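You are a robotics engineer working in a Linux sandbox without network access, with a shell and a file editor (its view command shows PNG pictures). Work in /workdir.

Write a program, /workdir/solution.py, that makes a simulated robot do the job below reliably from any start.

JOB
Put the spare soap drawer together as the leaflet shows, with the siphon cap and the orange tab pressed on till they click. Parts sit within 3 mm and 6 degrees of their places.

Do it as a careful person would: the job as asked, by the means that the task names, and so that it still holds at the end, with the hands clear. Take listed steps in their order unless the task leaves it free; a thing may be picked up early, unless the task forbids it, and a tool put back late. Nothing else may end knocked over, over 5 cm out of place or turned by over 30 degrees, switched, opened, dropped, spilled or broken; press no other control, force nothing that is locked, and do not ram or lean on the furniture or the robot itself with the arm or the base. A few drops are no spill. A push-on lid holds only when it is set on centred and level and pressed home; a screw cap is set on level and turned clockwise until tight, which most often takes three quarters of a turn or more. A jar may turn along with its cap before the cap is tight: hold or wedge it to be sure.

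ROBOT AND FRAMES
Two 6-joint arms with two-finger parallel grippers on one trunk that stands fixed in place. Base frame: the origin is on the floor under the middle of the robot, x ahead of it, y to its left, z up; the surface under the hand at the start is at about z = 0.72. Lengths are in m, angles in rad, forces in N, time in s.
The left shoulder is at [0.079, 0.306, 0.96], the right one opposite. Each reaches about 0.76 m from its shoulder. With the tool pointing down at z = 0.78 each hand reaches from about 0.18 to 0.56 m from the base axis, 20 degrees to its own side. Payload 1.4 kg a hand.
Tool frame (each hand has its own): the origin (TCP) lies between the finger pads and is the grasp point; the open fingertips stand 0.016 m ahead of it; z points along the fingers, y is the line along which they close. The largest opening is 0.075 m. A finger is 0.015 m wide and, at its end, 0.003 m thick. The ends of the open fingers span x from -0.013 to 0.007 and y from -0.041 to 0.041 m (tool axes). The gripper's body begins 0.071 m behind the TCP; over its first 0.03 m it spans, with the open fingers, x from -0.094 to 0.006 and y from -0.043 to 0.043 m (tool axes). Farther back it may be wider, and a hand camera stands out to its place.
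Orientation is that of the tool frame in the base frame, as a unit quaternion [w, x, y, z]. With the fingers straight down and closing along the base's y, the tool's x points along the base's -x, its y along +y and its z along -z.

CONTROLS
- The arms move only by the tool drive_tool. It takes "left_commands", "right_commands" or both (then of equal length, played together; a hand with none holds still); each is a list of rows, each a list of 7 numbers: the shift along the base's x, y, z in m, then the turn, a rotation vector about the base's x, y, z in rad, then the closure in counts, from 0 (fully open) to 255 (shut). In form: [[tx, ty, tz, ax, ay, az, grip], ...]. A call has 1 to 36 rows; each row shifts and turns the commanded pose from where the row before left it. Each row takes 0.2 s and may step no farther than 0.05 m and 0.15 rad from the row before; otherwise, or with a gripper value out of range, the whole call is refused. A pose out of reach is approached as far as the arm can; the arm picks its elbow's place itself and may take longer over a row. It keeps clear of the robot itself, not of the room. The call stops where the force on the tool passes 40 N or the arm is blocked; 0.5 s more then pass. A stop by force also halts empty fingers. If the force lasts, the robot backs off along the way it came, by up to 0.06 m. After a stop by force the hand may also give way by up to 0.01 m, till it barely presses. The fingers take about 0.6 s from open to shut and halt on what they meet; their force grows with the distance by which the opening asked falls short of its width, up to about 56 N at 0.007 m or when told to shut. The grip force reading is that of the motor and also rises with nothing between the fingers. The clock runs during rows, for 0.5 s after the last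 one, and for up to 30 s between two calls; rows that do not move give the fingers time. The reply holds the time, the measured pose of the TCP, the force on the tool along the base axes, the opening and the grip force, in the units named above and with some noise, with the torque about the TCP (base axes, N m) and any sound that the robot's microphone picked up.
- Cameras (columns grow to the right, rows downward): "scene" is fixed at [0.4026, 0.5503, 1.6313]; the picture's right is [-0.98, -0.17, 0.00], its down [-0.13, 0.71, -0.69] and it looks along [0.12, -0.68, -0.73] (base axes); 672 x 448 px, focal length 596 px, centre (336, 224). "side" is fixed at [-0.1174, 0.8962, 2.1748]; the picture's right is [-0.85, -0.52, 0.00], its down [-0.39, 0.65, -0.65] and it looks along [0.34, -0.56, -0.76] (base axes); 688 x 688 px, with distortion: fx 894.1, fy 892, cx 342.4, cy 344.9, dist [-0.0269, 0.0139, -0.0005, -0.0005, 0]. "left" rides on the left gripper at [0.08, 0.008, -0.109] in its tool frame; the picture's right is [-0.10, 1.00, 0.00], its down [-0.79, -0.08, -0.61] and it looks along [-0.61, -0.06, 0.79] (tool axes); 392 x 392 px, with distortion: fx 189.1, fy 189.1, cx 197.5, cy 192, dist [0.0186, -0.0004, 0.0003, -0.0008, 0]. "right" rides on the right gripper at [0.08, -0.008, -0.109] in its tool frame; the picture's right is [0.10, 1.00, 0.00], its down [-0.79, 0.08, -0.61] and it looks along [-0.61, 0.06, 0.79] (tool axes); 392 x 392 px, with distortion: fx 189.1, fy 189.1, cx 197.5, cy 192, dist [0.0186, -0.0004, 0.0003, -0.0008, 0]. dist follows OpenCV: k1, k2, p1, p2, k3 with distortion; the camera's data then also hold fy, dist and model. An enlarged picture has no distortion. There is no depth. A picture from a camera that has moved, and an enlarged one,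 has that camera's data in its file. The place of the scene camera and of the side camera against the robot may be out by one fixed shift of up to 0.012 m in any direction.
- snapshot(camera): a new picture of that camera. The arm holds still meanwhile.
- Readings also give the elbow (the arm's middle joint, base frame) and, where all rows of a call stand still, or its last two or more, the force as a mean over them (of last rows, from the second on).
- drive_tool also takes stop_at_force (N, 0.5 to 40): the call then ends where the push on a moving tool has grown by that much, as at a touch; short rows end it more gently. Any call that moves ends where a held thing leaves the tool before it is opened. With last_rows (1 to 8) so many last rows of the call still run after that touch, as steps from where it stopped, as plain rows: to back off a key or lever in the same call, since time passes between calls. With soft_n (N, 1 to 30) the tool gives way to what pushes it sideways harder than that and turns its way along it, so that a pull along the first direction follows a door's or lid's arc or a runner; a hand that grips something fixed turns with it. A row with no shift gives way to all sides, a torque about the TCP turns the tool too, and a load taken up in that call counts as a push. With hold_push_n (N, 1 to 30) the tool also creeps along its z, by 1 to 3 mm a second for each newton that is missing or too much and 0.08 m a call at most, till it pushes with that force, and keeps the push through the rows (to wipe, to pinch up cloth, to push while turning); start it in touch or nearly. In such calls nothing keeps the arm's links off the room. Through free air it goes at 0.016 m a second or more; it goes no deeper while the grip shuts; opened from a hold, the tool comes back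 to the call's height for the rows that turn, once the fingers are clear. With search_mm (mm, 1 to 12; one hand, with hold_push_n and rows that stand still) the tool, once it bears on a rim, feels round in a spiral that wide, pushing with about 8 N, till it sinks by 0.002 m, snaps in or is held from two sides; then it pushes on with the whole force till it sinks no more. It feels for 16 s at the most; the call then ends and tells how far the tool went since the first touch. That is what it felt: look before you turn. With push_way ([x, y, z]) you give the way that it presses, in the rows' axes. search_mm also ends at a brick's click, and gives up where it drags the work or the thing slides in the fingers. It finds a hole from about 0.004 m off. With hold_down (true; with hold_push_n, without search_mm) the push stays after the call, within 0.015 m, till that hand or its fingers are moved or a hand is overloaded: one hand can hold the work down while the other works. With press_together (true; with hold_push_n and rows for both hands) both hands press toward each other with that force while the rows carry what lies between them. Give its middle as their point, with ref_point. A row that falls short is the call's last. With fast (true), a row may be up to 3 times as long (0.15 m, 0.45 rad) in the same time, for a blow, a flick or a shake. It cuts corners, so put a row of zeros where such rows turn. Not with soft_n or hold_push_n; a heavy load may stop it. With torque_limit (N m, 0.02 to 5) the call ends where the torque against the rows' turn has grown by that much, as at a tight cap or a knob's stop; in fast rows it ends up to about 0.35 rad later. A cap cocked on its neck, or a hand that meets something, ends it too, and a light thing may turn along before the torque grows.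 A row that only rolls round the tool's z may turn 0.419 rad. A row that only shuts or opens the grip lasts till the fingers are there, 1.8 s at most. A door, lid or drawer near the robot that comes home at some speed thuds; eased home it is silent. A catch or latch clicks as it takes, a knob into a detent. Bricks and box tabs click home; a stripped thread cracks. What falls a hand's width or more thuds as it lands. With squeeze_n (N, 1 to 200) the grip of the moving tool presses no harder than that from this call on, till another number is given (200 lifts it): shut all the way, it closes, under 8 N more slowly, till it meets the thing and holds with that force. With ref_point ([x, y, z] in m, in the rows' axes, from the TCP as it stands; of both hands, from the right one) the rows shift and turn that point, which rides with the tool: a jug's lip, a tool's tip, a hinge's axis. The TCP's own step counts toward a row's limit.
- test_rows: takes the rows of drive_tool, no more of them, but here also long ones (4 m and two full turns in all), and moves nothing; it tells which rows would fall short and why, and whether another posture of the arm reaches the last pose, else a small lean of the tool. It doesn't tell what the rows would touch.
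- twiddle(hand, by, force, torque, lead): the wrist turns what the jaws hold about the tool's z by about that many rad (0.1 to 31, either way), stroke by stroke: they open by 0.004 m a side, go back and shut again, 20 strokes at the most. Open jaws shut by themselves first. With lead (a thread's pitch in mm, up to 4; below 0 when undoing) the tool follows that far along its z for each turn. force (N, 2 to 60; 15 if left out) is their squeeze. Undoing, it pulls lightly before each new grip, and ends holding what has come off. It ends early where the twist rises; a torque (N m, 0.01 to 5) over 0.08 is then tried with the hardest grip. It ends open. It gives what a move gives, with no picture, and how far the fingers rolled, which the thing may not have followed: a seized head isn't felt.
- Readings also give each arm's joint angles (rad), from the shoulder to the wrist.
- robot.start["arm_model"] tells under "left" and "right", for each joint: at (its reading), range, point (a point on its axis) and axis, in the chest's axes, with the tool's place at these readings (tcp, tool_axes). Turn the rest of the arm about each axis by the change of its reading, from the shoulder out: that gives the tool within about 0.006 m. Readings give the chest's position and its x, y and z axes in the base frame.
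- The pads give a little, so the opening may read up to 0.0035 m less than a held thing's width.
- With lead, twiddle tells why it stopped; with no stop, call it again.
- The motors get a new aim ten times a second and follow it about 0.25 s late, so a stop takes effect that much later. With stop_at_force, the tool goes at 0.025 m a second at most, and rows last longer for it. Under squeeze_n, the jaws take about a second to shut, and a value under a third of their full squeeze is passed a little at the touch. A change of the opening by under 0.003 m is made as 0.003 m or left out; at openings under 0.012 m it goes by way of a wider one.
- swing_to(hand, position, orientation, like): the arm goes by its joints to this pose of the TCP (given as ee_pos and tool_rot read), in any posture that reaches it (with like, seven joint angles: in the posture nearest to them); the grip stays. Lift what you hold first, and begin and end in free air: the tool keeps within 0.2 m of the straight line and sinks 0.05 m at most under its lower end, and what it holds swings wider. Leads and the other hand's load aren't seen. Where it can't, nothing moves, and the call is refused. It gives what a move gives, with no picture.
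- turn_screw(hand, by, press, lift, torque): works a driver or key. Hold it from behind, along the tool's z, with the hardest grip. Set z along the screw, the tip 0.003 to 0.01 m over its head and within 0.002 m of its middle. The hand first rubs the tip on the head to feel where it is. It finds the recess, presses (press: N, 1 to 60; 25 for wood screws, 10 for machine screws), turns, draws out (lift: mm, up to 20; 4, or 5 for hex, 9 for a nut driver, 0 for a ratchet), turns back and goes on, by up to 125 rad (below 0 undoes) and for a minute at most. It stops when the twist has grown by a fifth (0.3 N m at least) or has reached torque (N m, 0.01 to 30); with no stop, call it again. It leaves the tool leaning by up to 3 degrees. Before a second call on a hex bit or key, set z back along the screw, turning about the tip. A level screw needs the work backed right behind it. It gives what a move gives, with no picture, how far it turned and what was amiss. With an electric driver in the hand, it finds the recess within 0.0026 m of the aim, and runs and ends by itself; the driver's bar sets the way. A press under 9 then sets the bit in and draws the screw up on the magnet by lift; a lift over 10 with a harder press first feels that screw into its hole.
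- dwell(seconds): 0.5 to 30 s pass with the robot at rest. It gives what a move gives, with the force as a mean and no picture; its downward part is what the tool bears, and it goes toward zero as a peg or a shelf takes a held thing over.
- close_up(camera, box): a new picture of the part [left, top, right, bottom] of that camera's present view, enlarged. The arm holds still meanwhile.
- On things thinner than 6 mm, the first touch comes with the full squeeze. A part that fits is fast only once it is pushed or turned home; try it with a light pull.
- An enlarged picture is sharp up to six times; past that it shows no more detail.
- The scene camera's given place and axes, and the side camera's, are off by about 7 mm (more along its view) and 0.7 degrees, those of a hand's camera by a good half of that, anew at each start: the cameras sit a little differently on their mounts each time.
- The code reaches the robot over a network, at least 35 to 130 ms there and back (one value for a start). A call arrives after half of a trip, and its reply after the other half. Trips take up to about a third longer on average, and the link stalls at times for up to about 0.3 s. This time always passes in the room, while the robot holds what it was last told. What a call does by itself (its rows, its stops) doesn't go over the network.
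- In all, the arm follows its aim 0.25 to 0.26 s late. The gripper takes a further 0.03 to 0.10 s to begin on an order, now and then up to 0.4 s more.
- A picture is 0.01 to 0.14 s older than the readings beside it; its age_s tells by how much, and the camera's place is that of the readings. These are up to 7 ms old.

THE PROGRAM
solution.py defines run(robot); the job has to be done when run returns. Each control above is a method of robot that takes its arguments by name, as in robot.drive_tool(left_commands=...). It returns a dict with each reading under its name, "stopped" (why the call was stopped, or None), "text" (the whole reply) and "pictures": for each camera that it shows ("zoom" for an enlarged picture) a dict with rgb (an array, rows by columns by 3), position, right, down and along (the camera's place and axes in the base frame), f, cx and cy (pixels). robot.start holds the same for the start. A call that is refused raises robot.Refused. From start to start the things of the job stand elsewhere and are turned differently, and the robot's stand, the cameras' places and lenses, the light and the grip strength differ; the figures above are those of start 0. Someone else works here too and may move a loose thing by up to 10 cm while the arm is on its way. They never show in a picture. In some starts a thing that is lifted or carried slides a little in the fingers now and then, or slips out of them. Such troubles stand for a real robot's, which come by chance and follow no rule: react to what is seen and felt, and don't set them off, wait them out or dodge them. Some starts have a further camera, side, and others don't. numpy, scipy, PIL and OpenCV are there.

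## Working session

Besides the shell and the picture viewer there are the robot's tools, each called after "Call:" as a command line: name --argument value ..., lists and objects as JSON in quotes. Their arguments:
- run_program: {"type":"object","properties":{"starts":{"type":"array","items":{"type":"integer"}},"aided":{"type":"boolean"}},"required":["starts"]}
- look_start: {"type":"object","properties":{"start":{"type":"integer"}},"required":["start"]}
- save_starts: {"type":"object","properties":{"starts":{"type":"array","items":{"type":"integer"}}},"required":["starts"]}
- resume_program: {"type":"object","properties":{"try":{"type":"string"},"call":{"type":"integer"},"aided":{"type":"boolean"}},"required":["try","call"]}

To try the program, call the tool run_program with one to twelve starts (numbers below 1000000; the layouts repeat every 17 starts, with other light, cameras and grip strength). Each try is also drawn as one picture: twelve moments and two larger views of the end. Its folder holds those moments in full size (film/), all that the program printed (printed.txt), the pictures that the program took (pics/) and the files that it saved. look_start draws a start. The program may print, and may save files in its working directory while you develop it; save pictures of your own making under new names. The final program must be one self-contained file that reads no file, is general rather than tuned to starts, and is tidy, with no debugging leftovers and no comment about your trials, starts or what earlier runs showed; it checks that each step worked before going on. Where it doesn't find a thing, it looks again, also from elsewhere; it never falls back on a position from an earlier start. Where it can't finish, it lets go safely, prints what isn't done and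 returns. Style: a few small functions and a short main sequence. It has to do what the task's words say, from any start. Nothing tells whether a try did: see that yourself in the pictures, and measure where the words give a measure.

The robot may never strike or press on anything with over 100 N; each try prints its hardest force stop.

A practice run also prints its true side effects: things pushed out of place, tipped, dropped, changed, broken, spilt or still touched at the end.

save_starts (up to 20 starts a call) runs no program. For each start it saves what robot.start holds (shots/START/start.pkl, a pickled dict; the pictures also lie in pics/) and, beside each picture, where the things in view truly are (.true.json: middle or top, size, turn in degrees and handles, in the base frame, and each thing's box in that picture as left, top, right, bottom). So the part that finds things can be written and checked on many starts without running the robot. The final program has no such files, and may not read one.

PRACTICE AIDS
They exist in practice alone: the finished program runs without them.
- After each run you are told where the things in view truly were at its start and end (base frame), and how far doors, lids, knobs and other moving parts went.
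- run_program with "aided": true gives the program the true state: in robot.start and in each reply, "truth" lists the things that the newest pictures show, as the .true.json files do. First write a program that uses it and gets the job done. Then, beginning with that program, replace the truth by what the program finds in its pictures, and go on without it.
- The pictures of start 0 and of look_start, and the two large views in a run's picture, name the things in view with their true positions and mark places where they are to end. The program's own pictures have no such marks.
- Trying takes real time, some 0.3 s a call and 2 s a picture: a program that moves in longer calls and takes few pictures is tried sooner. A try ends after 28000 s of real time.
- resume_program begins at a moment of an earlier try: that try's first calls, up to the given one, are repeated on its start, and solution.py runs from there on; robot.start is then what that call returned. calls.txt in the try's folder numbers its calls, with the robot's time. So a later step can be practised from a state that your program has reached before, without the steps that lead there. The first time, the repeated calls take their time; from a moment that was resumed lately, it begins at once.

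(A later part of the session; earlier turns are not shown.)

```bash
cd /workdir && cat src/4_parts.py src/5_arm.py src/6_world.py
```

```text
# ---------------------------------------------------------------- the parts

TOOL_DOWN = frame((0, 0, 0), -Y, -X, -Z)
PADS = shift(z=9.0)
PAD = np.array([(x, 0, z) for x in (-4.5, -1.5, 1.5, 4.5) for z in np.arange(-7.5, 14, 3)])
Grasps = namedtuple("Grasps", "poses widths costs")


def grasps_on(axis, *bounds):
    """Tool poses that close along an axis on the box x0, x1, y0, y1, z0, z1; small pad areas cost more."""
    low, high = np.reshape(bounds, (3, 2)).T
    spots = [[(a + b) / 2] if closing else np.linspace(a, b, min(7, int((b - a) / 2) + 1))
             for a, b, closing in zip(low, high, axis)]
    x, y, z, tilt, flip = (g.ravel() for g in np.meshgrid(*spots, np.arange(0, 360, 3) * DEG, (0, np.pi)))
    level = frame((0, 0, 0), np.roll(axis, 2), axis, np.roll(axis, 1))
    poses = shift(x, y, z) @ level @ turn(Y, tilt) @ turn(Z, flip) @ inv(PADS)
    pad = moved(poses, PAD)
    area = ((pad > low) & (pad < high)).all(2).sum(1)
    return Grasps(poses[area >= 4], np.full((area >= 4).sum(), (high - low) @ axis), 12 / area[area >= 4])


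def some(grasps, chosen):
    return Grasps(*(field[chosen] for field in grasps))


def lying(shape, axis, degrees):
    """The shape tipped about a level axis, lying at the origin."""
    tipped = turn(axis, degrees * DEG)
    return shift(*-moved(tipped, shape.middle)[:2], -moved(tipped, shape.corners)[:, 2].min()) @ tipped


@dataclass(eq=False)
class Part:
    name: str
    shape: Shape
    colour: str
    place: np.ndarray               # its pose on the base, which is the drawer body unless given
    rise: float                     # it starts to enter this far above its place
    fall: float                     # and may slide this much of the way by itself
    grips: list                     # arguments for grasps_on
    rests: list                     # arguments for lying, the usual way first
    rescue_grips: tuple = ()        # further grips for when it has tipped over
    turns: int = 2                  # how many headings are alike
    weight: float = 0.5
    apron: float = 0.0              # how far it hangs down beside the body before it enters
    base: "Part" = None
    clicks: bool = False

    def __post_init__(self):
        self.symmetries = turn(Z, np.arange(self.turns) * 2 * np.pi / self.turns)
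        self.rests = np.array([lying(self.shape, *rest) for rest in self.rests])
        self.outset = shift(0, -0.5 * bool(self.apron), self.apron)
        self.levers = np.r_[1, 1, 1, 20, 20, 0.4 * np.ptp(self.shape.corners[:, :2], axis=0).max()]

    def tipped(self, pose):
        return bool(pose[2, :3] @ self.rests[0][2, :3] < 0.9)


BODY = Shape(body_solids())
FIXTURES = Shape([block(24, 70, 0, 19, x=-220, y=-170), block(120, 8, 0, 9, x=-290, y=-68),
                  block(120, 8, 0, 9, x=-290, y=-92), rod(3, 0, 12, 180, -170)])
GATE = Part("gate", Shape(gate_solids()), "blue", shift(-49.5, 20, 3.8), rise=46, fall=27,
            grips=[(X, -13, 13, -5, 5, 48, 60), (Y, -12, 12, -6, 6, 48, 60)], rests=[(X, 0), (X, 84)])
SIEVE = Part("sieve", Shape(sieve_solids()), "plain", shift(56, 66.5, 3.8), rise=46, fall=39,
             grips=[(X, -12, 12, -5, 5, 51, 62), (Y, -11, 11, -6, 6, 51, 62)],
             rests=[(X, 0), (X, 90), (Y, 90), (X, 135)],
             rescue_grips=[(X, -20.4, 20.4, -22, 22, 5, 42), (Y, -18, 18, -24.9, 24.9, 5, 42)])
CUP = Part("cup", Shape(cup_solids()), "teal", shift(6.5, -29.5, 3.8), rise=46, fall=27, turns=1,
           grips=[(X, -24.4, 24.4, -42, 42, 42, 56)],
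           rests=[(X, 0), (Y, 90), (Y, -90), (X, 90), (X, -90), (X, 180)],
           rescue_grips=[(X, -24.4, 24.4, -42, 42, 4, 54), (Z, -24, 24, -45, 45, 0, 56)])
CAP = Part("cap", Shape(cap_solids()), "blue", shift(0, 16, 8.7), rise=27, fall=18, turns=24,
           grips=[(X, -8, 8, -3, 3, 21, 39), (Z, -5, 5, -4, 5, 0, 41)], rests=[(X, 90), (X, 0)],
           base=CUP, clicks=True)
GRID = Part("grid", Shape(grid_solids()), "blue", shift(0, 0, 50.6), rise=5.4, fall=0,
            grips=[(X, -6, 6, -15, 15, 9, 21), (Y, -5, 5, -16, 16, 9, 21)], rests=[(X, 0), (Y, 180), (Y, 146)],
            base=CUP)
TAB = Part("tab", Shape(tab_solids()), "orange", shift(6.5, 62, 50), rise=8, fall=3,
           grips=[(X, -14, 14, -18, 18, 1, 13), (Y, -13, 13, -19, 19, 1, 13)],
           rests=[(X, 0), (X, 180), (X, 90), (Y, 90)], clicks=True)
PANEL = Part("panel", Shape(panel_solids()), "plain", shift(0, -95, 1), rise=19, fall=6, turns=1,
             grips=[(Y, -60, 60, -14, 0, 53, 66)], rests=[(X, 0), (X, 90), (X, -67)],
             rescue_grips=[(Z, -45, 45, 2, 20, 49, 53)], weight=1.5, apron=31)
PARTS = [GATE, SIEVE, CUP, CAP, GRID, TAB, PANEL]
# ---------------------------------------------------------------- arms

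LOW = np.array([-2.5, -1.5, 0.42, -1.535, -1.535, -2.059])
HIGH = np.array([2.5, 2.0, 3.0, 1.535, 1.535, 2.059])
UPPER_ARM, FOREARM, ELBOW_KINK = 264.0, np.hypot(245, 60), np.arctan2(60, 245)
WRIST_TO_TOOL = shift(-44, 0, -166.3) @ np.diag([-1.0, 1, -1, 1])

LINKS = [Shape([block(76, 84, -50, 305)]), Shape([box(-40, 285, -44, 44, 10, 100)]),
         Shape([box(-38, 98, -38, 38, -112, 20)]),
         Shape([box(-97, 7, -44, 44, -101, -55), block(70, 70, -166, -101, x=-44), box(0, 70, -11, 11, -126, -112)]),
         Shape([block(24, 24, -24, -2)])]
HAND_SPINE = [(0, 0, 0), (80, 0, -110), (-44, 0, -166), (-44, 0, -240)]


def link_poses(joints):
    """Upper arm, forearm, wrist and tool in the frame of the shoulder's upright axis."""
    q = np.moveaxis(joints, -1, 0)
    upper = turn(Z, q[0]) @ shift(20) @ turn(Y, q[1])
    fore = upper @ shift(z=UPPER_ARM) @ turn(Y, q[2] - np.pi / 2)
    wrist = fore @ shift(245, 0, 60) @ turn(Y, q[3] - np.pi / 2)
    return upper, fore, wrist, wrist @ shift(z=-74) @ turn(X, q[4]) @ turn(Z, q[5]) @ WRIST_TO_TOOL


def forward(joints):
    return link_poses(joints)[3]


def inverse(poses):
    """Joint angles for tool poses in the shoulder frame; out of reach, the arm comes out straight."""
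    wrist = poses @ inv(WRIST_TO_TOOL)
    x, y, z = np.moveaxis(wrist[..., :3, 3], -1, 0)
    swing = np.arctan2(y, x)
    cos, sin = np.cos(swing)[..., None], np.sin(swing)[..., None]
    ahead = cos * wrist[..., 0, :] + sin * wrist[..., 1, :]
    left = cos * wrist[..., 1, :] - sin * wrist[..., 0, :]
    pitch = np.arctan2(ahead[..., 2], wrist[..., 2, 2])
    out, up = np.hypot(x, y) - 20 + 74 * np.sin(pitch), z + 74 * np.cos(pitch)
    bend = np.arccos(((out ** 2 + up ** 2 - UPPER_ARM ** 2 - FOREARM ** 2)
                      / (2 * UPPER_ARM * FOREARM)).clip(-1, 1))
    lean = np.arctan2(out, up) - np.arctan2(FOREARM * np.sin(bend), UPPER_ARM + FOREARM * np.cos(bend))
    elbow = bend + ELBOW_KINK
    return np.stack([swing, lean, elbow, (pitch - lean - elbow) % (2 * np.pi) - np.pi,
                     np.arcsin((-left[..., 2]).clip(-1, 1)), np.arctan2(left[..., 0], left[..., 1])], -1)


def jacobian(joints):
    return gap(forward(joints), forward(joints + 1e-4 * np.eye(6))).T / 1e-4


def camera_mount(side):
    return frame((80, 8 * side, -110), (-0.0967 * side, 0.9953, 0), (-0.7867, -0.0764 * side, -0.6126),
                 (-0.6097, -0.0598 * side, 0.7904))


@lru_cache(64)
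def hand_hull(opening, side):
    """Points on the outside of the hand in the tool frame; all but the fingers have a margin."""
    points = []
    for z in (15.2, 9, 2, -5, -12, -21, -30, -40, -48, -55, -68):
        x0, x1, inner, outer = (np.interp(z, FINGER[:, 0], column) for column in FINGER.T[1:])
        points += [(x, way * (opening / 2 + y), z) for x in np.linspace(x0, x1, 2 + int((x1 - x0) / 16))
                   for y in (inner + 1, outer) for way in (-1, 1)]
    points += [(x, y, z) for x in (-99, -45, 11) for y in np.linspace(-47, 47, 9) for z in (-65, -84)]
    points += [(-44 + 34 * np.cos(a), 34 * np.sin(a), z) for a in np.arange(8) * np.pi / 4 for z in (-120, -190)]
    points += [(x + 5, 0.1 * side * x + y, -107) for x in range(0, 80, 10) for y in (-6, 6)]
    cube = np.array([(x, y, z) for x in (-13, 0, 13) for y in (-13, 13) for z in (-25, -12, 1)])
    return np.vstack([points, moved(camera_mount(side), cube)])


def eased(start, end, pace=0.1):
    """Steps from start to end that begin and finish gently and are at most `pace` long."""
    count = int(1.5 * np.abs(end - start).max() / pace) + 2
    return start + np.multiply.outer((1 - np.cos(np.arange(1, count + 1) * np.pi / count)) / 2, end - start)


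SHOULDER = np.eye(6)[1]
PARKED = np.array([0.0, -0.5, 2.15, 1.25, 0.0, 0.0])
STIFFNESS = 1000 * np.array([80, 80, 80, 10, 10, 10])
LEADS = DEG * np.array([[0.45, 0.7, 0.7, 0.45, 0.65, 0.55], [-0.45, -0.8, -0.6, -0.75, -0.65, -0.6]])
STRETCHED_LEADS = DEG * np.outer([0.35, -1.7], SHOULDER)
SAME_WAY_GAIN, OTHER_WAY_GAIN = np.array([[0.45, 0.33, 0.33, 0.33, 0.2, 0.2], [0.1, 0.12, 0.12, 0.12, 0.05, 0.05]])
PLANAR = np.array([0, 1, 1, 1, 0, 0], bool)
RUN_UP = DEG * np.array([0.8, 2.0, 1.2, -1.5, 1.5, 1.5])
SCATTER = DEG * np.array([0.04, 0, 0, 0, 0.1, 0.1])
SIDEWAYS_SETS = np.array([(a, 0, 0, 0, b, c) for a, b, c in np.ndindex(2, 2, 2)], bool)
WIGGLE, WIGGLE_RATES = DEG * np.array([0.7, 0, 0, 1.4, 1.3, 1.8]), np.array([0.45, 0, 0, 0.7, 0.45, 0.9])
MODEL_SPREAD = np.r_[15, 15, 8, 0.01, 0.01, 0.03, [0.04] * 6, 3, 3, 3]


class Arm:
    """One arm: its calibrated kinematics and a servo that makes up for the joints' friction."""

    def __init__(self, robot, name):
        self.robot, self.name, self.side = robot, name, 1 if name == "left" else -1
        self.shoulder = shift(60, 300 * self.side, 960)
        self.mount = camera_mount(self.side)
        self.leads, self.closure, self.clicks, self.sightings = LEADS, 0, 0, []
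        self.part = self.held = self.width = None
        self.read(robot.start)
        self.aim = self.joints
        self.stand_at(np.eye(4))

    def stand_at(self, origin):
        self.base = self.nominal_base = origin @ self.shoulder
        self.offsets, self.flange = np.zeros(6), np.eye(4)

    def tool(self, joints=None):
        return self.base @ forward((self.joints if joints is None else joints) + self.offsets) @ self.flange

    def camera(self):
        return self.tool() @ self.mount

    def links(self):
        poses = [*(self.base @ np.array(link_poses(self.joints + self.offsets)[:3])), self.tool()]
        return [*zip(LINKS, [*poses, self.camera()]), (fingers(round(self.opening)), self.tool())]

    def hull(self):
        """Points on the outside of the hand and of what it holds, in the tool frame."""
        load = [moved(self.held, self.part.shape.points[::4])] if self.part else []
        return np.vstack([hand_hull(round(self.opening), self.side)] + load)

    def solve(self, poses):
        return inverse(inv(self.base) @ poses @ inv(self.flange)) - self.offsets

    def leeway(self, poses):
        """How far each joint would stay from its limits."""
        joints = self.solve(poses)
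        return np.minimum(joints - LOW + self.offsets.clip(None, 0), HIGH - joints - self.offsets.clip(0))

    def room(self, poses):
        return self.leeway(poses).min(-1)

    def strain(self, poses, least=0.06):
        """A cost that grows towards the joints' limits; infinite just before them and near the robot itself."""
        leeway = self.leeway(poses)
        hand = moved(self.shoulder @ inv(self.base) @ poses, HAND_SPINE)[..., :2]
        apart = (norm(hand[..., None, :] - [(0, 0), (200, -300 * self.side)], axis=-1) > [230, 215]).all((-1, -2))
        able = (leeway.min(-1) > least) & apart & (hand[..., 0].min(-1) > 150)
        return np.where(able, 8 * ((0.45 - leeway).clip(0) ** 2).sum(-1), np.inf)

    def slopes(self, joints, held=np.eye(4)):
        """How a frame that rides with the tool moves with each joint."""
        return gap(self.tool(joints) @ held, self.tool(joints + 1e-4 * np.eye(6)) @ held).T / 1e-4

    def learn(self, tool):
        """Refits the kinematics to all poses in which the tool was seen, exactly for this last one."""
        self.sightings.append((self.joints, tool))
        joints, tools = map(np.array, zip(*self.sightings))
        alike = np.exp(-(norm(joints[:, None] - joints, axis=2) / 0.15) ** 2).sum(1, keepdims=True)

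        def misses(model):
            model = model * MODEL_SPREAD
            self.base, self.offsets = nudged(self.nominal_base, model[:6]), model[6:12]
            self.flange = shift(*model[12:])
            errors = gap(self.tool(joints), tools) / np.repeat([1.5, 0.005], 3) / np.sqrt(alike)
            return np.r_[errors.ravel(), model / MODEL_SPREAD]
        misses(least_squares(misses, np.zeros(15), loss="soft_l1", f_scale=2).x)
        self.flange = self.flange @ inv(self.tool()) @ tool

    def read(self, reply):
        angles = np.delete(reply[self.name + "_joint angles"], 2) - [0, 0, 0, 0, np.pi / 2, 0]
        rounded = angles * [-self.side, 1, 1, 1, self.side, self.side]
        miss = 1000 * np.array(reply[self.name + "_ee_pos"]) - (self.shoulder @ forward(rounded))[:3, 3]
        self.joints = rounded + np.linalg.pinv(jacobian(rounded)[:3], 0.1) @ miss
        self.opening = 1000 * reply[self.name + "_grip_width"]

    def friction(self, joints):
        """How far the middle of each joint's dead band lies off the joint, and that band's half width."""
        forth, back = self.leads + STRETCHED_LEADS * (norm(link_poses(joints)[2][:2, 3]) / 500) ** 2
        return (forth + back) / 2, (forth - back).clip(0.3 * DEG) / 2

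    def rest_aim(self):
        return self.joints + self.friction(self.joints)[0]

    def drive(self, rows, **options):
        reply = self.robot.drive_tool(**{self.name + "_commands": [[*row, self.closure] for row in rows]}, **options)
        self.read(reply)
        self.clicks += "click" in reply["text"] or "snap" in reply["text"]
        return reply

    def play(self, aims, **options):
        """Leads the motors' aim through these joint angles."""
        poses, rows = forward(np.vstack([self.aim, aims])), []
        for step in gap(poses[:-1], poses[1:]):
            count = int(max(norm(step[:3]) / 49, norm(step[3:]) / 0.149)) + 1
            rows += [(step * np.repeat([0.001, 1], 3) / count).tolist()] * count
        for first in range(0, len(rows), 36):
            reply = self.drive(rows[first:first + 36], **options)
            if self.part and self.opening < self.width / 2 - 1:
                self.aim, self.part = self.joints, None
                raise Trouble("the part slipped out of the fingers")
            if reply["stopped"]:
                self.aim = self.joints
                raise Trouble(f"the {self.name} arm was stopped: {reply['stopped']}")
            if "would meet" in reply["text"]:
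                self.drive([[0.015, 0.015 * self.side, 0.03, 0, 0, 0]])
                self.aim = self.rest_aim()
                raise Trouble(f"the {self.name} arm came too near the robot itself")
        self.aim = self.rest_aim() if "out of reach" in reply["text"] else aims[-1]

    def follow(self, *stretches, free=True):
< truncated lines 286-293 >
...      aims = path[1:] + ways * band
        self.play(np.where(moving, sag + [*aims, aims[-1], aims[-1], path[-1]], self.aim))
        short = (path[-1] - self.joints) * moving * free
        if abs(short).max() > 4 * DEG:
            self.aim = self.rest_aim()
        else:
            gains = np.where([ways[-1] > 0, ways[-1] < 0], SAME_WAY_GAIN, OTHER_WAY_GAIN)
            self.leads = (self.leads + gains * short.clip(-1.5 * DEG, 1.5 * DEG)).clip(-3 * DEG, 3 * DEG)

    def go(self, joints, pace=0.1):
        self.follow(eased(self.joints, joints, pace))

    def glide(self, pose, pace=8.0, free=True):
        """Moves the tool along a straight line, as far as the joints allow."""
        start = self.tool()
        twists = eased(np.zeros(6), gap(start, pose) * np.repeat([1, 200], 3), pace) / np.repeat([1, 200], 3)
        path = self.solve(np.array([nudged(start, twist) for twist in twists]))
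        self.follow(path.clip(LOW + 0.02, HIGH - 0.02), free=free)

    def drop(self, height, free=True):
        """Goes straight to a height, leaving the joints that act sideways alone."""
        tools = shift(z=eased(np.zeros(1), np.array([height - self.tool()[2, 3]]), 3)[:, 0]) @ self.tool()
        self.follow(np.where(PLANAR, self.solve(tools), self.joints), free=free)

    def grip(self, opening, force=200):
        self.closure = int(round(255 * (1 - min(opening, 75) / 75)))
        self.play([self.aim] * 4, squeeze_n=force)

    def raised(self, joints, height):
        """The joints with the shoulder alone leant back till the tool is so much higher."""
        return joints + SHOULDER * height / self.slopes(joints)[2, 1]

    def run_in(self, target, chosen):
        """Brings the chosen joints to the target, always from the same side and at the same pace."""
        end, run = np.where(chosen, target, self.joints), RUN_UP * chosen
        self.follow(eased(self.joints, end - run), eased(end - run, end, 0.012))

    def steer(self, target, slopes, tolerance):
        """Trims the joints that act sideways till they would put the held frame right."""
        for _ in range(10):
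            miss = slopes @ ((target - self.joints) * ~PLANAR)
            steps = np.array([np.linalg.pinv(slopes * chosen) @ miss for chosen in SIDEWAYS_SETS])
            left = norm(miss - steps @ slopes.T, axis=1)
            best = np.argmin(left ** 2 + SIDEWAYS_SETS @ (SCATTER * norm(slopes, axis=0)) ** 2)
            if left[0] < tolerance or best == 0:
                break
            self.run_in(self.joints + steps[best], SIDEWAYS_SETS[best])

    def drop_miss(self, target, slopes):
        """How far off the held frame would land if the shoulder alone brought it down."""
        miss = slopes @ (target - self.joints)
        return norm(miss - slopes[:, 1] * miss[2] / slopes[2, 1])

    def line_up(self, target, slopes, height, tolerance):
        """Comes down to `height` above the target until the shoulder alone would land well on it."""
        for attempt in range(10):
            allowed = tolerance * (1 + attempt / 6)
            if norm(slopes @ ((target - self.joints) * ~PLANAR)) > 0.8 * allowed:
                self.sink_to(self.tool(target)[2, 3] + height + 15, 8)
                self.steer(target, slopes, 0.6 * allowed)
            self.run_in(self.raised(target, height), PLANAR)
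            if self.drop_miss(target, slopes) < allowed:
                break

    def sink_to(self, height, tolerance):
        """Brings the tool to a height by the shoulder alone, leaning a little on whatever is in the way."""
        lead = 0
        for _ in range(3):
            short = height - self.tool()[2, 3]
            if abs(short) > tolerance:
                lead = lead if lead * short > 0 else 0
                self.follow(eased(self.joints, self.raised(self.joints, short + lead), 0.008), free=short > 0)
                lead += 0.6 * np.clip(height - self.tool()[2, 3], -4, 4)

    def bearing(self, force, held):
        """The aim at which the arm presses `held` down with this force where it stands."""
        sag, band = self.friction(self.joints)
        leads = -force * self.slopes(self.joints, held)[2] / STIFFNESS
        return self.joints + sag + leads + band * np.tanh(leads / band)

    def bear(self, force, held, wiggle=0.0):
        """Presses `held` down where it stands, wiggling if asked, and relaxes."""
        aim = self.bearing(force, held)
        rocking = wiggle * WIGGLE * np.sin(np.outer(np.arange(28 if wiggle else 4), WIGGLE_RATES))
        self.play([*eased(self.aim, aim, 0.05), *(aim + rocking), aim, aim])
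        self.play(eased(self.aim, self.rest_aim(), 0.08))
# ---------------------------------------------------------------- the work place

TABLE, BOARD = box(-700, 700, -265, 400, -150, -9), block(840, 340, -9, 0, y=-60)
WALL = box(550, 700, -750, 400, 0, 900)
LEAFLET = [box(-330, 330, 135 + 10 * step, 400, 0, 34 * (step + 1)) for step in range(8)]
ANY_LOOSE_PART = box(-460, 500, -270, 135, 0, 68)
TRUNK = [box(-300, 150, -450, 450, 0, 860), box(-300, 90, -110, 110, 0, 1600)]


class Terrain:
    """A height map of everything that the hands have to stay above, grown by a margin."""

    CORNER, CELLS = np.array([-700, -750]), (1100, 1400)

    def __init__(self, groups, margin=3):
        self.heights = np.full(self.CELLS, -150, np.float32)
        for solids, pose in groups:
            for solid in solids:
                self.raise_to(moved(pose, solid.corners))
        form = cv2.MORPH_ELLIPSE if margin < 6 else cv2.MORPH_RECT
        self.heights = cv2.dilate(self.heights, cv2.getStructuringElement(form, (2 * margin + 1,) * 2))

    def raise_to(self, corners):
        cells = np.round(corners[:, :2] - self.CORNER).astype(np.int32)
        low, high = cells.min(0).clip(0), cells.max(0).clip(0) + 1
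        patch = self.heights[low[1]:high[1], low[0]:high[0]]
        if patch.size:
            mask = cv2.fillConvexPoly(np.zeros(patch.shape, np.uint8), cv2.convexHull(cells - low), 1) > 0
            patch[mask] = np.maximum(patch[mask], corners[:, 2].max())

    def under(self, points):
        cells = (points[..., :2] - self.CORNER + 0.5).astype(int).clip(0, np.array(self.CELLS[::-1]) - 1)
        return self.heights[cells[..., 1], cells[..., 0]]

    def clearance(self, poses, points):
        """For each pose, how far the lowest of the points stays above the terrain."""
        chunks = (moved(poses[k:k + 2000], points) for k in range(0, len(poses) + 1, 2000))
        return np.concatenate([(spots[..., 2] - self.under(spots)).min(-1) for spots in chunks])


class Cell:
    """The robot with its cameras, and where it believes everything to be."""

    def __init__(self, robot):
        self.robot, self.rng = robot, np.random.default_rng(0)
        self.arms = [Arm(robot, name) for name in ("left", "right")]
        self.cameras = {name: reported_pose(picture) for name, picture in robot.start["pictures"].items()
                        if name in ("scene", "side")}
        self.origin, self.poses = np.eye(4), {}
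        self.done, self.clicked, self.known_heading = [], set(), set()

    def things(self, without=None):
        parts = [(part.shape, pose) for part, pose in self.poses.items() if part is not without]
        return [(BODY, np.eye(4)), (FIXTURES, np.eye(4))] + parts

    def terrain(self, without=None, margin=3, extra=()):
        things = [(shape.solids, pose) for shape, pose in self.things(without)]
        room = [TABLE, BOARD, WALL, *LEAFLET, *extra]
        return Terrain([(room, np.eye(4)), (TRUNK, self.origin)] + things, margin)

    def airspace(self):
        """A terrain for long moves, which holds wherever the loose parts may be."""
        return self.terrain(margin=20, extra=[ANY_LOOSE_PART])

    def goal(self, part):
        return self.poses[part.base] @ part.place if part.base else part.place

    def camera_pose(self, camera):
        return self.cameras[camera] if camera in self.cameras else self.arms[camera == "right"].camera()

    def view(self, camera, picture):
        loads = [(arm.part.shape, arm.tool() @ arm.held) for arm in self.arms if arm.part]
        links = [link for arm in self.arms for link in arm.links()]
        return View(picture, self.camera_pose(camera), self.things() + loads + links)

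    def shoot(self, camera, focus=None):
        """A new picture, enlarged round the points in `focus` if there are any."""
        if focus is None:
            return self.robot.snapshot(camera=camera)["pictures"][camera]
        whole = View(self.robot.start["pictures"][camera], self.camera_pose(camera))
        pixels = whole.project(focus).clip(0, whole.size)
        half = whole.size / 2 * (np.ptp(pixels, axis=0) / whole.size).max().clip(1 / 6, 1)
        middle = ((pixels.min(0) + pixels.max(0)) / 2).clip(half, whole.size - half)
        corners = np.r_[middle - half, middle + half].round().astype(int).tolist()
        return self.robot.close_up(camera=camera, box=corners)["pictures"]["zoom"]

    def look(self, camera, focus=None):
        return self.view(camera, self.shoot(camera, focus))

    def sees(self, camera, shape, pose):
        """The share of the shape that nothing known hides from the camera."""
        return share_seen(self.view(camera, self.robot.start["pictures"][camera]), shape, pose)

    def travel(self, arm, pose):
        """Parks the other arm; takes the tool straight up and over everything, to above the pose."""
        self.park(self.arms[arm.side > 0])
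        self.cross(arm, pose)

    def park(self, arm):
        if abs(arm.joints - PARKED).max() > 0.15:
            self.cross(arm, arm.tool(PARKED))

    def cross(self, arm, pose):
        terrain, hull = self.airspace(), arm.hull()
        start = lifted(arm, terrain, hull, arm.tool())
        if start[2, 3] > arm.tool()[2, 3] + 5:
            arm.glide(start, 12)
        path = eased(arm.joints, arm.solve(lifted(arm, terrain, hull, pose)).clip(LOW, HIGH))
        leans = np.arange(0, 0.6, 0.03)
        room = terrain.clearance(arm.tool(path[:, None] - np.outer(leans, SHOULDER)).reshape(-1, 4, 4), hull)
        needed = leans[room.reshape(len(path), -1).clip(None, 25).argmax(1)]
        arch = (needed - 0.03 * abs(np.subtract.outer(*[np.arange(len(path))] * 2))).max(1)
        high = path - np.outer(arch, SHOULDER)
        arm.follow(eased(arm.joints, high[0]), high, eased(high[-1], path[-1], 0.04))


def lifted(arm, terrain, hull, tool):
    """The pose raised till the hull is above the terrain, as far as the arm can do that."""
    steps = shift(z=np.arange(0, 130, 5.0)) @ tool
    steps = steps[:1 + np.cumprod(arm.room(steps[1:]) > 0.02).sum()]
    return steps[terrain.clearance(steps, hull).clip(None, 10).argmax()]


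def share_seen(view, shape, pose):
    return view.clear(moved(pose, shape.outline(moved(inv(pose), view.pose[:3, 3]), 3)[0]), shape).mean()


def surround(shape, pose, margin):
    """Corners of a box round the shape, with a margin."""
    low, high = shape.corners.min(0) - margin, shape.corners.max(0) + margin
    return moved(pose, box(*np.c_[low, high].ravel()).corners)


# ---------------------------------------------------------------- getting one's bearings

FREE = (20, 20, 20, 0.1, 0.1, 0.3)


def find_body(cell):
    """Makes the drawer body the world frame and ties the fixed cameras to it."""
    found = None
    for camera in cell.cameras:
        view = View(cell.shoot(camera), cell.cameras[camera])
        spots = [found] if found is not None else [shift(x, y, BOARD_TOP) @ turn(Z, -90 * DEG)
                                                   for x in (520, 680) for y in (-240, -80, 80, 240)]
        guesses = [spot @ turn(Z, angle) for spot in spots for angle in np.arange(-32, 33, 4) * DEG]
        rough = search(BODY, guesses, [view], 100, FREE)
        close = View(cell.shoot(camera, surround(BODY, rough.pose, 15)), cell.cameras[camera])
        seen = refine(BODY, rough.pose, [close], FREE)
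        if seen.score > 0.55:
            found = seen.pose if found is None else found
        cell.cameras[camera] = inv(seen.pose) @ cell.cameras[camera] if seen.score > 0.55 else None
    if found is None:
        raise Trouble("the drawer body is not to be seen")
    cell.cameras = {camera: pose for camera, pose in cell.cameras.items() if pose is not None}
    cell.origin = inv(shift(*found[:2, 3], BOARD_TOP) @ turn(Z, np.arctan2(found[1, 0], found[0, 0])))
    for arm in cell.arms:
        arm.stand_at(cell.origin)


def viewpoints(cell, arm, point, distances):
    """Tool poses from which the hand camera has the point in its free upper half, sight lines and costs."""
    heading, lean, roll, distance = cell.rng.uniform(
        [-np.pi, 0, -np.pi, distances[0]], [np.pi, 62 * DEG, np.pi, distances[1]], (12000, 4)).T
    sights = shift(*point) @ turn(Z, heading) @ turn(X, np.pi - lean) @ turn(Z, roll) @ shift(z=-distance)
    tools = sights @ turn(X, -22 * DEG) @ inv(arm.mount)
    costs = arm.strain(tools)
    good = np.flatnonzero(costs < 0.6)
    good = good[cell.airspace().clearance(tools[good], arm.hull()) > 35]
    return tools[good], sights[good, :3, 2], costs[good]


def calibrate_mount(cell, arm):
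    """Finds how the camera sits on the hand from where its fingers show."""
    shape = fingers(round(arm.opening))
    view = View(cell.shoot(arm.name, surround(shape, arm.tool() @ shift(z=10), -5)), arm.mount)
    guesses = along_sight(view, shape, np.eye(4), range(-18, 19, 2))
    seen = search(shape, guesses, [view], 12, (8, 8, 8, 0.01, 0.01, 0.01), tries=8)
    if seen.score > 0.66:
        arm.mount = inv(seen.pose) @ arm.mount
    return seen.score > 0.66


def take_bearings(cell, arm):
    """Corrects the arm's kinematics by how the drawer body lies in a picture from its hand."""
    view = cell.look(arm.name, surround(BODY, np.eye(4), 25 if arm.sightings else 50))
    guesses = along_sight(view, BODY, np.eye(4), range(-30, 31, 10), range(-8, 9, 2))
    seen = search(BODY, guesses, [view], 70, FREE, level=False, tries=5)
    if seen.score > 0.7 and seen.count > 300:
        arm.learn(inv(seen.pose) @ arm.tool())


def calibrate(cell, arm):
    """Looks at the drawer body from postures as unlike as possible."""
    visited, mounted = [np.array([0, 0, 3, 0, 0, 0])], False
    for _ in range(12):
        tools, sights, costs = viewpoints(cell, arm, BODY.middle, (280, 400))
        joints = arm.solve(tools)
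        novelty = norm((joints[:, None] - visited) * [3, 2, 1.5, 1.5, 1.5, 0.7], axis=2).min(1)
        best = np.argmin(costs + 3 * sights[:, 2] - novelty * (1 if arm.sightings else 0.2))
        visited.append(joints[best])
        cell.travel(arm, tools[best])
        mounted = mounted or calibrate_mount(cell, arm)
        if mounted:
            take_bearings(cell, arm)
        if len(arm.sightings) >= 5:
            return
    raise Trouble(f"the {arm.name} hand's camera does not make out the drawer body")
```

```bash
cd /workdir && cat src/7_find.py src/8_plan.py
```

```text
# ---------------------------------------------------------------- finding the parts

RESTING, AS_SEEN = (10, 10, 2, 0.03, 0.03, 0.2), (10, 10, 5, 0.04, 0.04, 0.2)
SEARCH_ORDER = [GRID, GATE, CAP, CUP, TAB, PANEL, SIEVE]
TILES = [shift(x, y) for x in range(-390, 480, 130) for y in (-200, -70, 60)]
LOOKOUTS = [(x, y, 20) for y in (-130, 30) for x in (-280, 280, -140, 140)] + [(0, -170, 20)]
BOARD_EDGES = shift([0, -420, 0, 420], [110, 0, -230, 0]) @ turn(Z, np.arange(4) * np.pi / 2)
GOOD_SCORE = 0.64


def has_colour(view, part, pose, radius):
    inner = (part.shape.points[::20] + part.shape.middle) / 2
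    middle = moved(pose, part.shape.middle)
    reach = int(radius * view.zoom_at(middle)) + 1
    return (view.shows(middle, -reach)[0]
            and windows(view, part.colour, 0, view.project(moved(pose, inner)), reach).max() > 0.45)


def rough_poses(cell, part, views, rests):
    """A few likely poses of a part anywhere on the board, best first."""
    headings = turn(Z, np.arange(0, 2 * np.pi, min(0.26, 12 / part.shape.size)))
    if part is not PANEL and not part.tipped(rests[-1]):
        headings = headings[:len(headings) // 2 + 1]
    trials = [slide(view, part.shape, tile @ lie, 70, part.colour) for view in views for tile in TILES
              for rest in rests if has_colour(view, part, tile @ rest, 70) for lie in headings @ rest]
    taken = Terrain([(shape.solids, pose) for shape, pose in cell.things() if shape is not FIXTURES], 0)
    poses = []
    for _, pose in ranked(trials):
        free = np.mean(taken.under(moved(pose, part.shape.points)) > 0) < 0.15
        if free and all(norm(gap(pose, other)[:2]) > 15 or pose[2, :3] @ other[2, :3] < 0.9 for other in poses):
            poses.append(pose)
        if len(poses) == 3 + len(rests):
            break
    return poses


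def overhanging(part, pose):
    """How the part would lie if it had tipped over an edge of the board, or off it."""
    for rim in BOARD_EDGES:
        beyond = moved(inv(rim) @ pose, part.shape.corners)[:, 1]
        if beyond.min() > 0:
            yield shift(z=-9) @ pose
        elif beyond.max() > 15:
            yield rim @ turn(X, -np.arcsin(9 / beyond.max())) @ inv(rim) @ pose


def close_views(cell, part, pose, cameras, margin=18):
    """Close-ups of a pose from those of the cameras that see it, the best view first."""
    shares = {camera: cell.sees(camera, part.shape, pose) for camera in cameras}
    return [cell.look(camera, surround(part.shape, pose, margin))
            for camera in sorted(shares, key=shares.get, reverse=True) if shares[camera] > 0.25]


def examine(part, pose, views, radius=10, spread=RESTING):
    """The part's best fit near a pose, either way round."""
    if not views:
        return Fit(pose, 0.0, 0)
    angles = np.arange(-2, 3) * 6 / part.shape.size
    flips = (0, np.pi)[:1 + (part.turns != 2 or part.tipped(pose))]
    return max((search(part.shape, [spun(part.shape, pose, flip + angle) for angle in angles], views, radius, spread)
                for flip in flips), key=evidence)


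def spot(cell, part, cameras):
    """Searches whole pictures of these cameras and checks each likely place in close-ups."""
    best, whole = Fit(None, 0.0, 0), [cell.look(camera) for camera in cameras]
    for rests in (part.rests[:1], part.rests[1:]):
        for pose in rough_poses(cell, part, whole, rests):
            views = close_views(cell, part, pose, {*cameras, *cell.cameras})
            best = max(best, *(examine(part, lie, views) for lie in [pose, *overhanging(part, pose)]), key=evidence)
            if best.score > 0.7 and best.count > 40:
                return best.pose
    return best.pose if best.score > GOOD_SCORE and best.count > 40 else None


def peer_at(cell, point, distances, liking=lambda sights: 2 * sights[:, 2]):
    """Brings the better hand's camera to look at a point, and gives that arm."""
    options = []
    for arm in cell.arms:
        tools, sights, costs = viewpoints(cell, arm, point, distances)
        options += [(cost, arm, tool) for cost, tool in zip(costs + liking(sights), tools)]
    if not options:
        raise Trouble("no hand gets a view there")
    _, arm, tool = min(options, key=lambda option: option[0])
    cell.travel(arm, tool)
    return arm


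def find(cell, part):
    """Looks for a part with the fixed cameras and, failing that, from the hands."""
    cell.poses.pop(part, None)
    cell.known_heading.discard(part)
    for arm in cell.arms:
        cell.park(arm)
    pose = spot(cell, part, list(cell.cameras))
    for point in LOOKOUTS:
        if pose is None:
            pose = spot(cell, part, [peer_at(cell, point, (230, 400)).name])
    if pose is None:
        raise Trouble(f"the {part.name} is not to be found")
    cell.poses[part] = pose


def check_heading(cell, part):
    """Looks at a part from close by, at the cap end on, until it is plain which way round it is."""
    for _ in range(4):
        pose = cell.poses[part]
        arm = peer_at(cell, moved(pose, part.shape.middle), (170, 330), lambda sights: -4 * abs(sights @ pose[:3, 2]))
        view = cell.look(arm.name, surround(part.shape, pose, 20))
        seen = examine(part, pose, [view], 15, AS_SEEN)
        margin = crispness(view, part.shape, seen.pose) - crispness(view, part.shape, spun(part.shape, seen.pose, np.pi))
        if seen.score < GOOD_SCORE:
            find(cell, part)
        elif abs(margin) > 1:
            flipped = (norm(gap(pose, seen.pose)[3:]) > 1.5) != (margin < 0)
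            cell.poses[part] = spun(part.shape, pose, np.pi * flipped)
            cell.known_heading.add(part)
            return
    raise Trouble(f"it is not plain which way round the {part.name} is")


def audit(cell):
    """Finds each loose part that is not known or no longer where it was; tells whether there was any."""
    views = [cell.look(camera) for camera in cell.cameras]
    loose = [part for part in SEARCH_ORDER if part not in cell.done + [arm.part for arm in cell.arms]]
    lost = [part for part in loose if part not in cell.poses or has_left(cell, part, views)]
    for part in lost:
        cell.poses.pop(part, None)
    for part in lost:
        find(cell, part)
    return bool(lost)


def has_left(cell, part, views):
    pose = cell.poses[part]
    views = [view for view in views if share_seen(view, part.shape, pose) > 0.7]
    if not views or fit(part.shape, pose, views, 1.5, (1, 1, 1, 0.01, 0.01, 0.03)).score > GOOD_SCORE:
        return False
    seen = examine(part, pose, close_views(cell, part, pose, cell.cameras))
    return seen.score < GOOD_SCORE or norm(gap(pose, seen.pose)[:2]) > 3
# ---------------------------------------------------------------- planning

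JAW_ROOM, RELEASE_ROOM = 16.0, 7.0
REGRASP_COST = 3.0
Step = namedtuple("Step", "arm grasp width skew spot cost")


@lru_cache(None)
def clear_grasps(part, rescue):
    """The grasps in which the hand keeps off the part itself; those far from its middle cost more."""
    found = []
    for grip in [*part.grips, *part.rescue_grips * rescue]:
        grasps = grasps_on(*grip)
        for points in np.array_split(hand_hull(round(grasps.widths[0] + JAW_ROOM - 4), 0), 8):
            spots, clear = moved(grasps.poses, points), True
            for solid in part.shape.solids:
                clear &= ~((spots > solid.corners.min(0) - 1.5) & (spots < solid.corners.max(0) + 1.5)).all(2).any(1)
            grasps = some(grasps, clear)
        middle = moved(inv(grasps.poses @ PADS), part.shape.middle)
        depth = moved(inv(grasps.poses), part.shape.corners)[..., 2].min(1)
        costs = grasps.costs + part.weight * norm(middle, axis=1) / 40
        found.append(some(grasps._replace(costs=costs), (depth > -50) | (part is PANEL)))
    return Grasps(*map(np.concatenate, zip(*found)))


def reach_costs(arm, terrain, tools, openings, lift, slack=0.0):
    """How awkward it is to put the tool at these poses and to lift it from there; inf where it cannot."""
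    costs = arm.strain(tools, 0.06 - 0.015 * slack) + 0.8 * (1 + tools[..., 2, 2])
    costs[tools[..., 2, 2] > 0.1] = np.inf
    openings = np.broadcast_to(np.minimum(openings, 75), costs.shape)
    for opening in np.unique(openings):
        chosen = np.isfinite(costs) & (openings == opening)
        room = terrain.clearance(tools[chosen], hand_hull(round(opening), arm.side))
        liftable = arm.room(shift(z=lift) @ tools[chosen]) > 0.02
        costs[chosen] += np.where((room > 1.2 - slack) & liftable, 3 / room.clip(1.2, 8) ** 1.5, np.inf)
    return costs


def seat_costs(arm, terrain, part, goal, grasps, slack=0.0):
    """The cost of ending each grasp with the part at its place, with the best heading and fall for it."""
    falls = np.linspace(0, part.fall + slack, 1 + int((part.fall + slack) / 3))
    tools = (goal @ part.symmetries)[:, None] @ grasps.poses
    costs, fall = np.full(tools.shape[:2], np.inf), np.zeros(tools.shape[:2])
    able = tools[..., 2, 2] < 0.1
    costs[able] = arm.strain(shift(z=part.rise + part.apron + 10) @ tools[able], 0.06 - 0.015 * slack) / 2
    able = np.isfinite(costs)
    openings = np.broadcast_to(grasps.widths + RELEASE_ROOM, able.shape)[able]
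    ends = reach_costs(arm, terrain, shift(z=falls)[:, None] @ tools[able], openings, 0, slack) + falls[:, None] / 15
    costs[able] += ends.min(0)
    fall[able] = falls[ends.argmin(0)]
    best = costs.argmin(0)
    return costs.min(0), part.symmetries[best], fall[best, np.arange(len(best))]


def swivelled(tools, angle):
    """Tool poses turned about the upright through the finger pads."""
    pads = shift(*np.moveaxis((tools @ PADS)[..., :3, 3], -1, 0))
    return pads @ turn(Z, angle) @ inv(pads) @ tools


def varied(grasps, costs):
    """The cheapest grasp of each kind of approach."""
    order = np.argsort(costs)[:np.isfinite(costs).sum()]
    kinds = np.round(grasps.poses[order, :3, 1:3] * 7).reshape(-1, 6)
    return order[np.unique(kinds, axis=0, return_index=True)[1]]


def free_spots(cell, part, rests, count):
    """Poses in which the part can be set down with room around it, many of them at the board's front edge."""
    bare, crowded, found = cell.terrain(part, 1), cell.terrain(part, 16), []
    for rest in rests:
        x, y, yaw = cell.rng.uniform([-400, -330, -np.pi], [400, 90, np.pi], (8 * count, 3)).T
        outline = moved(turn(Z, yaw) @ rest, part.shape.points[::5])
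        spots = shift(x, np.maximum(y, -226 + 30 * (part is CAP) - outline[..., 1].min(1))) @ turn(Z, yaw) @ rest
        points = moved(spots, part.shape.points[::5])
        found.append(spots[(bare.under(points).min(1) == 0) & (crowded.under(points).max(1) == 0)][:count])
    return np.concatenate(found)


def plan_step(cell, part):
    """The next pick and place. A part that is out of reach squarely is taken askew and swivels in the jaws."""
    pose, terrain = cell.poses[part], cell.terrain(without=part)
    grasps = clear_grasps(part, part.tipped(pose))
    seats = np.array([seat_costs(arm, terrain, part, cell.goal(part), grasps)[0] for arm in cell.arms])
    for skew in DEG * np.array([0, 12, -12, 24, -24]):
        tools = swivelled(pose @ grasps.poses, skew)
        picks = grasps.costs + [reach_costs(arm, terrain, tools, grasps.widths + JAW_ROOM, 35) for arm in cell.arms]
        costs, spots = picks + seats, np.full(seats.shape, None)
        if costs.min() > REGRASP_COST + 3 and picks.min() < np.inf:
            add_detours(cell, part, grasps, picks, seats, costs, spots)
        side, k = np.unravel_index(costs.argmin(), costs.shape)
        if costs.min() < np.inf:
            return Step(cell.arms[side], grasps.poses[k], grasps.widths[k], skew, spots[side, k], costs.min())
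    raise Trouble(f"no hand gets the {part.name} to its place")


def add_detours(cell, part, grasps, picks, seats, costs, first_spots):
    """Enters in `costs` and `first_spots` where it pays to set the part down, once or more, and take it anew."""
    tipped, terrain = part.tipped(cell.poses[part]), cell.terrain(without=part)
    rests = part.rests[1:] if part is GATE else part.rests[:None if tipped else 1]
    spots = free_spots(cell, part, rests, 200 if tipped else 600)
    chosen = []
    for rest in rests:
        tips = moved(rest @ grasps.poses, [(x, 0, FINGER[-1, 0]) for x in FINGER[-1, 1:3]])[..., 2].min(1)
        lying_costs = grasps.costs + np.where(tips > 1.7, 3 / tips.clip(1.2, 8) ** 1.5, np.inf)
        chosen += [varied(grasps, row + lying_costs) for row in [*picks, *seats, *[0] * tipped]]
    chosen = np.unique(np.concatenate(chosen))
    tools, openings = spots[:, None] @ grasps.poses[chosen], grasps.widths[chosen] + JAW_ROOM
    holds = np.array([reach_costs(arm, terrain, tools, openings, 35, slack=-0.5) for arm in cell.arms])
    onward = seats[:, chosen]
    for _ in range(4):
        from_spot = (holds + grasps.costs[chosen] + onward[:, None]).min((0, 2))
        via = holds + from_spot[:, None] + REGRASP_COST
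        onward = np.minimum(onward, via.min(1))
    for side, k in zip(*np.nonzero(onward < seats[:, chosen])):
        costs[side, chosen[k]] = picks[side, chosen[k]] + onward[side, k]
        first_spots[side, chosen[k]] = spots[via[side, :, k].argmin()]


def plan_press(cell, part):
    """The arm and the tool pose with which shut fingers best bear on the middle of the part's top."""
    top = moved(cell.poses[part], [0, 0, part.shape.corners[:, 2].max()])
    heading, tilt, roll = cell.rng.uniform([-np.pi, 0, -np.pi], [np.pi, 80 * DEG, np.pi], (40000, 3)).T
    tools = shift(*top) @ turn(Z, heading) @ turn(X, tilt) @ turn(Z, roll) @ TOOL_DOWN @ shift(z=-FINGER[-1, 0])
    corners = moved(tools, [(x, y, FINGER[-1, 0]) for x in FINGER[-1, 1:3] for y in (-3, 3)])
    sunk = top[2] - corners[..., 2]
    weights = np.exp(2 * (sunk - sunk.max(1, keepdims=True)))[..., None]
    touch = (corners * weights).sum(1) / weights.sum(1)
    tools = shift(top[0] - touch[:, 0], top[1] - touch[:, 1], sunk.max(1)) @ tools
    terrain = cell.terrain(without=part)
    costs = np.array([reach_costs(arm, terrain, shift(z=-3) @ tools, 0, 25) for arm in cell.arms]) + tilt ** 2
    side, k = np.unravel_index(costs.argmin(), costs.shape)
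    if costs.min() == np.inf:
        raise Trouble(f"no hand gets at the top of the {part.name}")
    return cell.arms[side], tools[k], inv(tools[k]) @ shift(*top)
```

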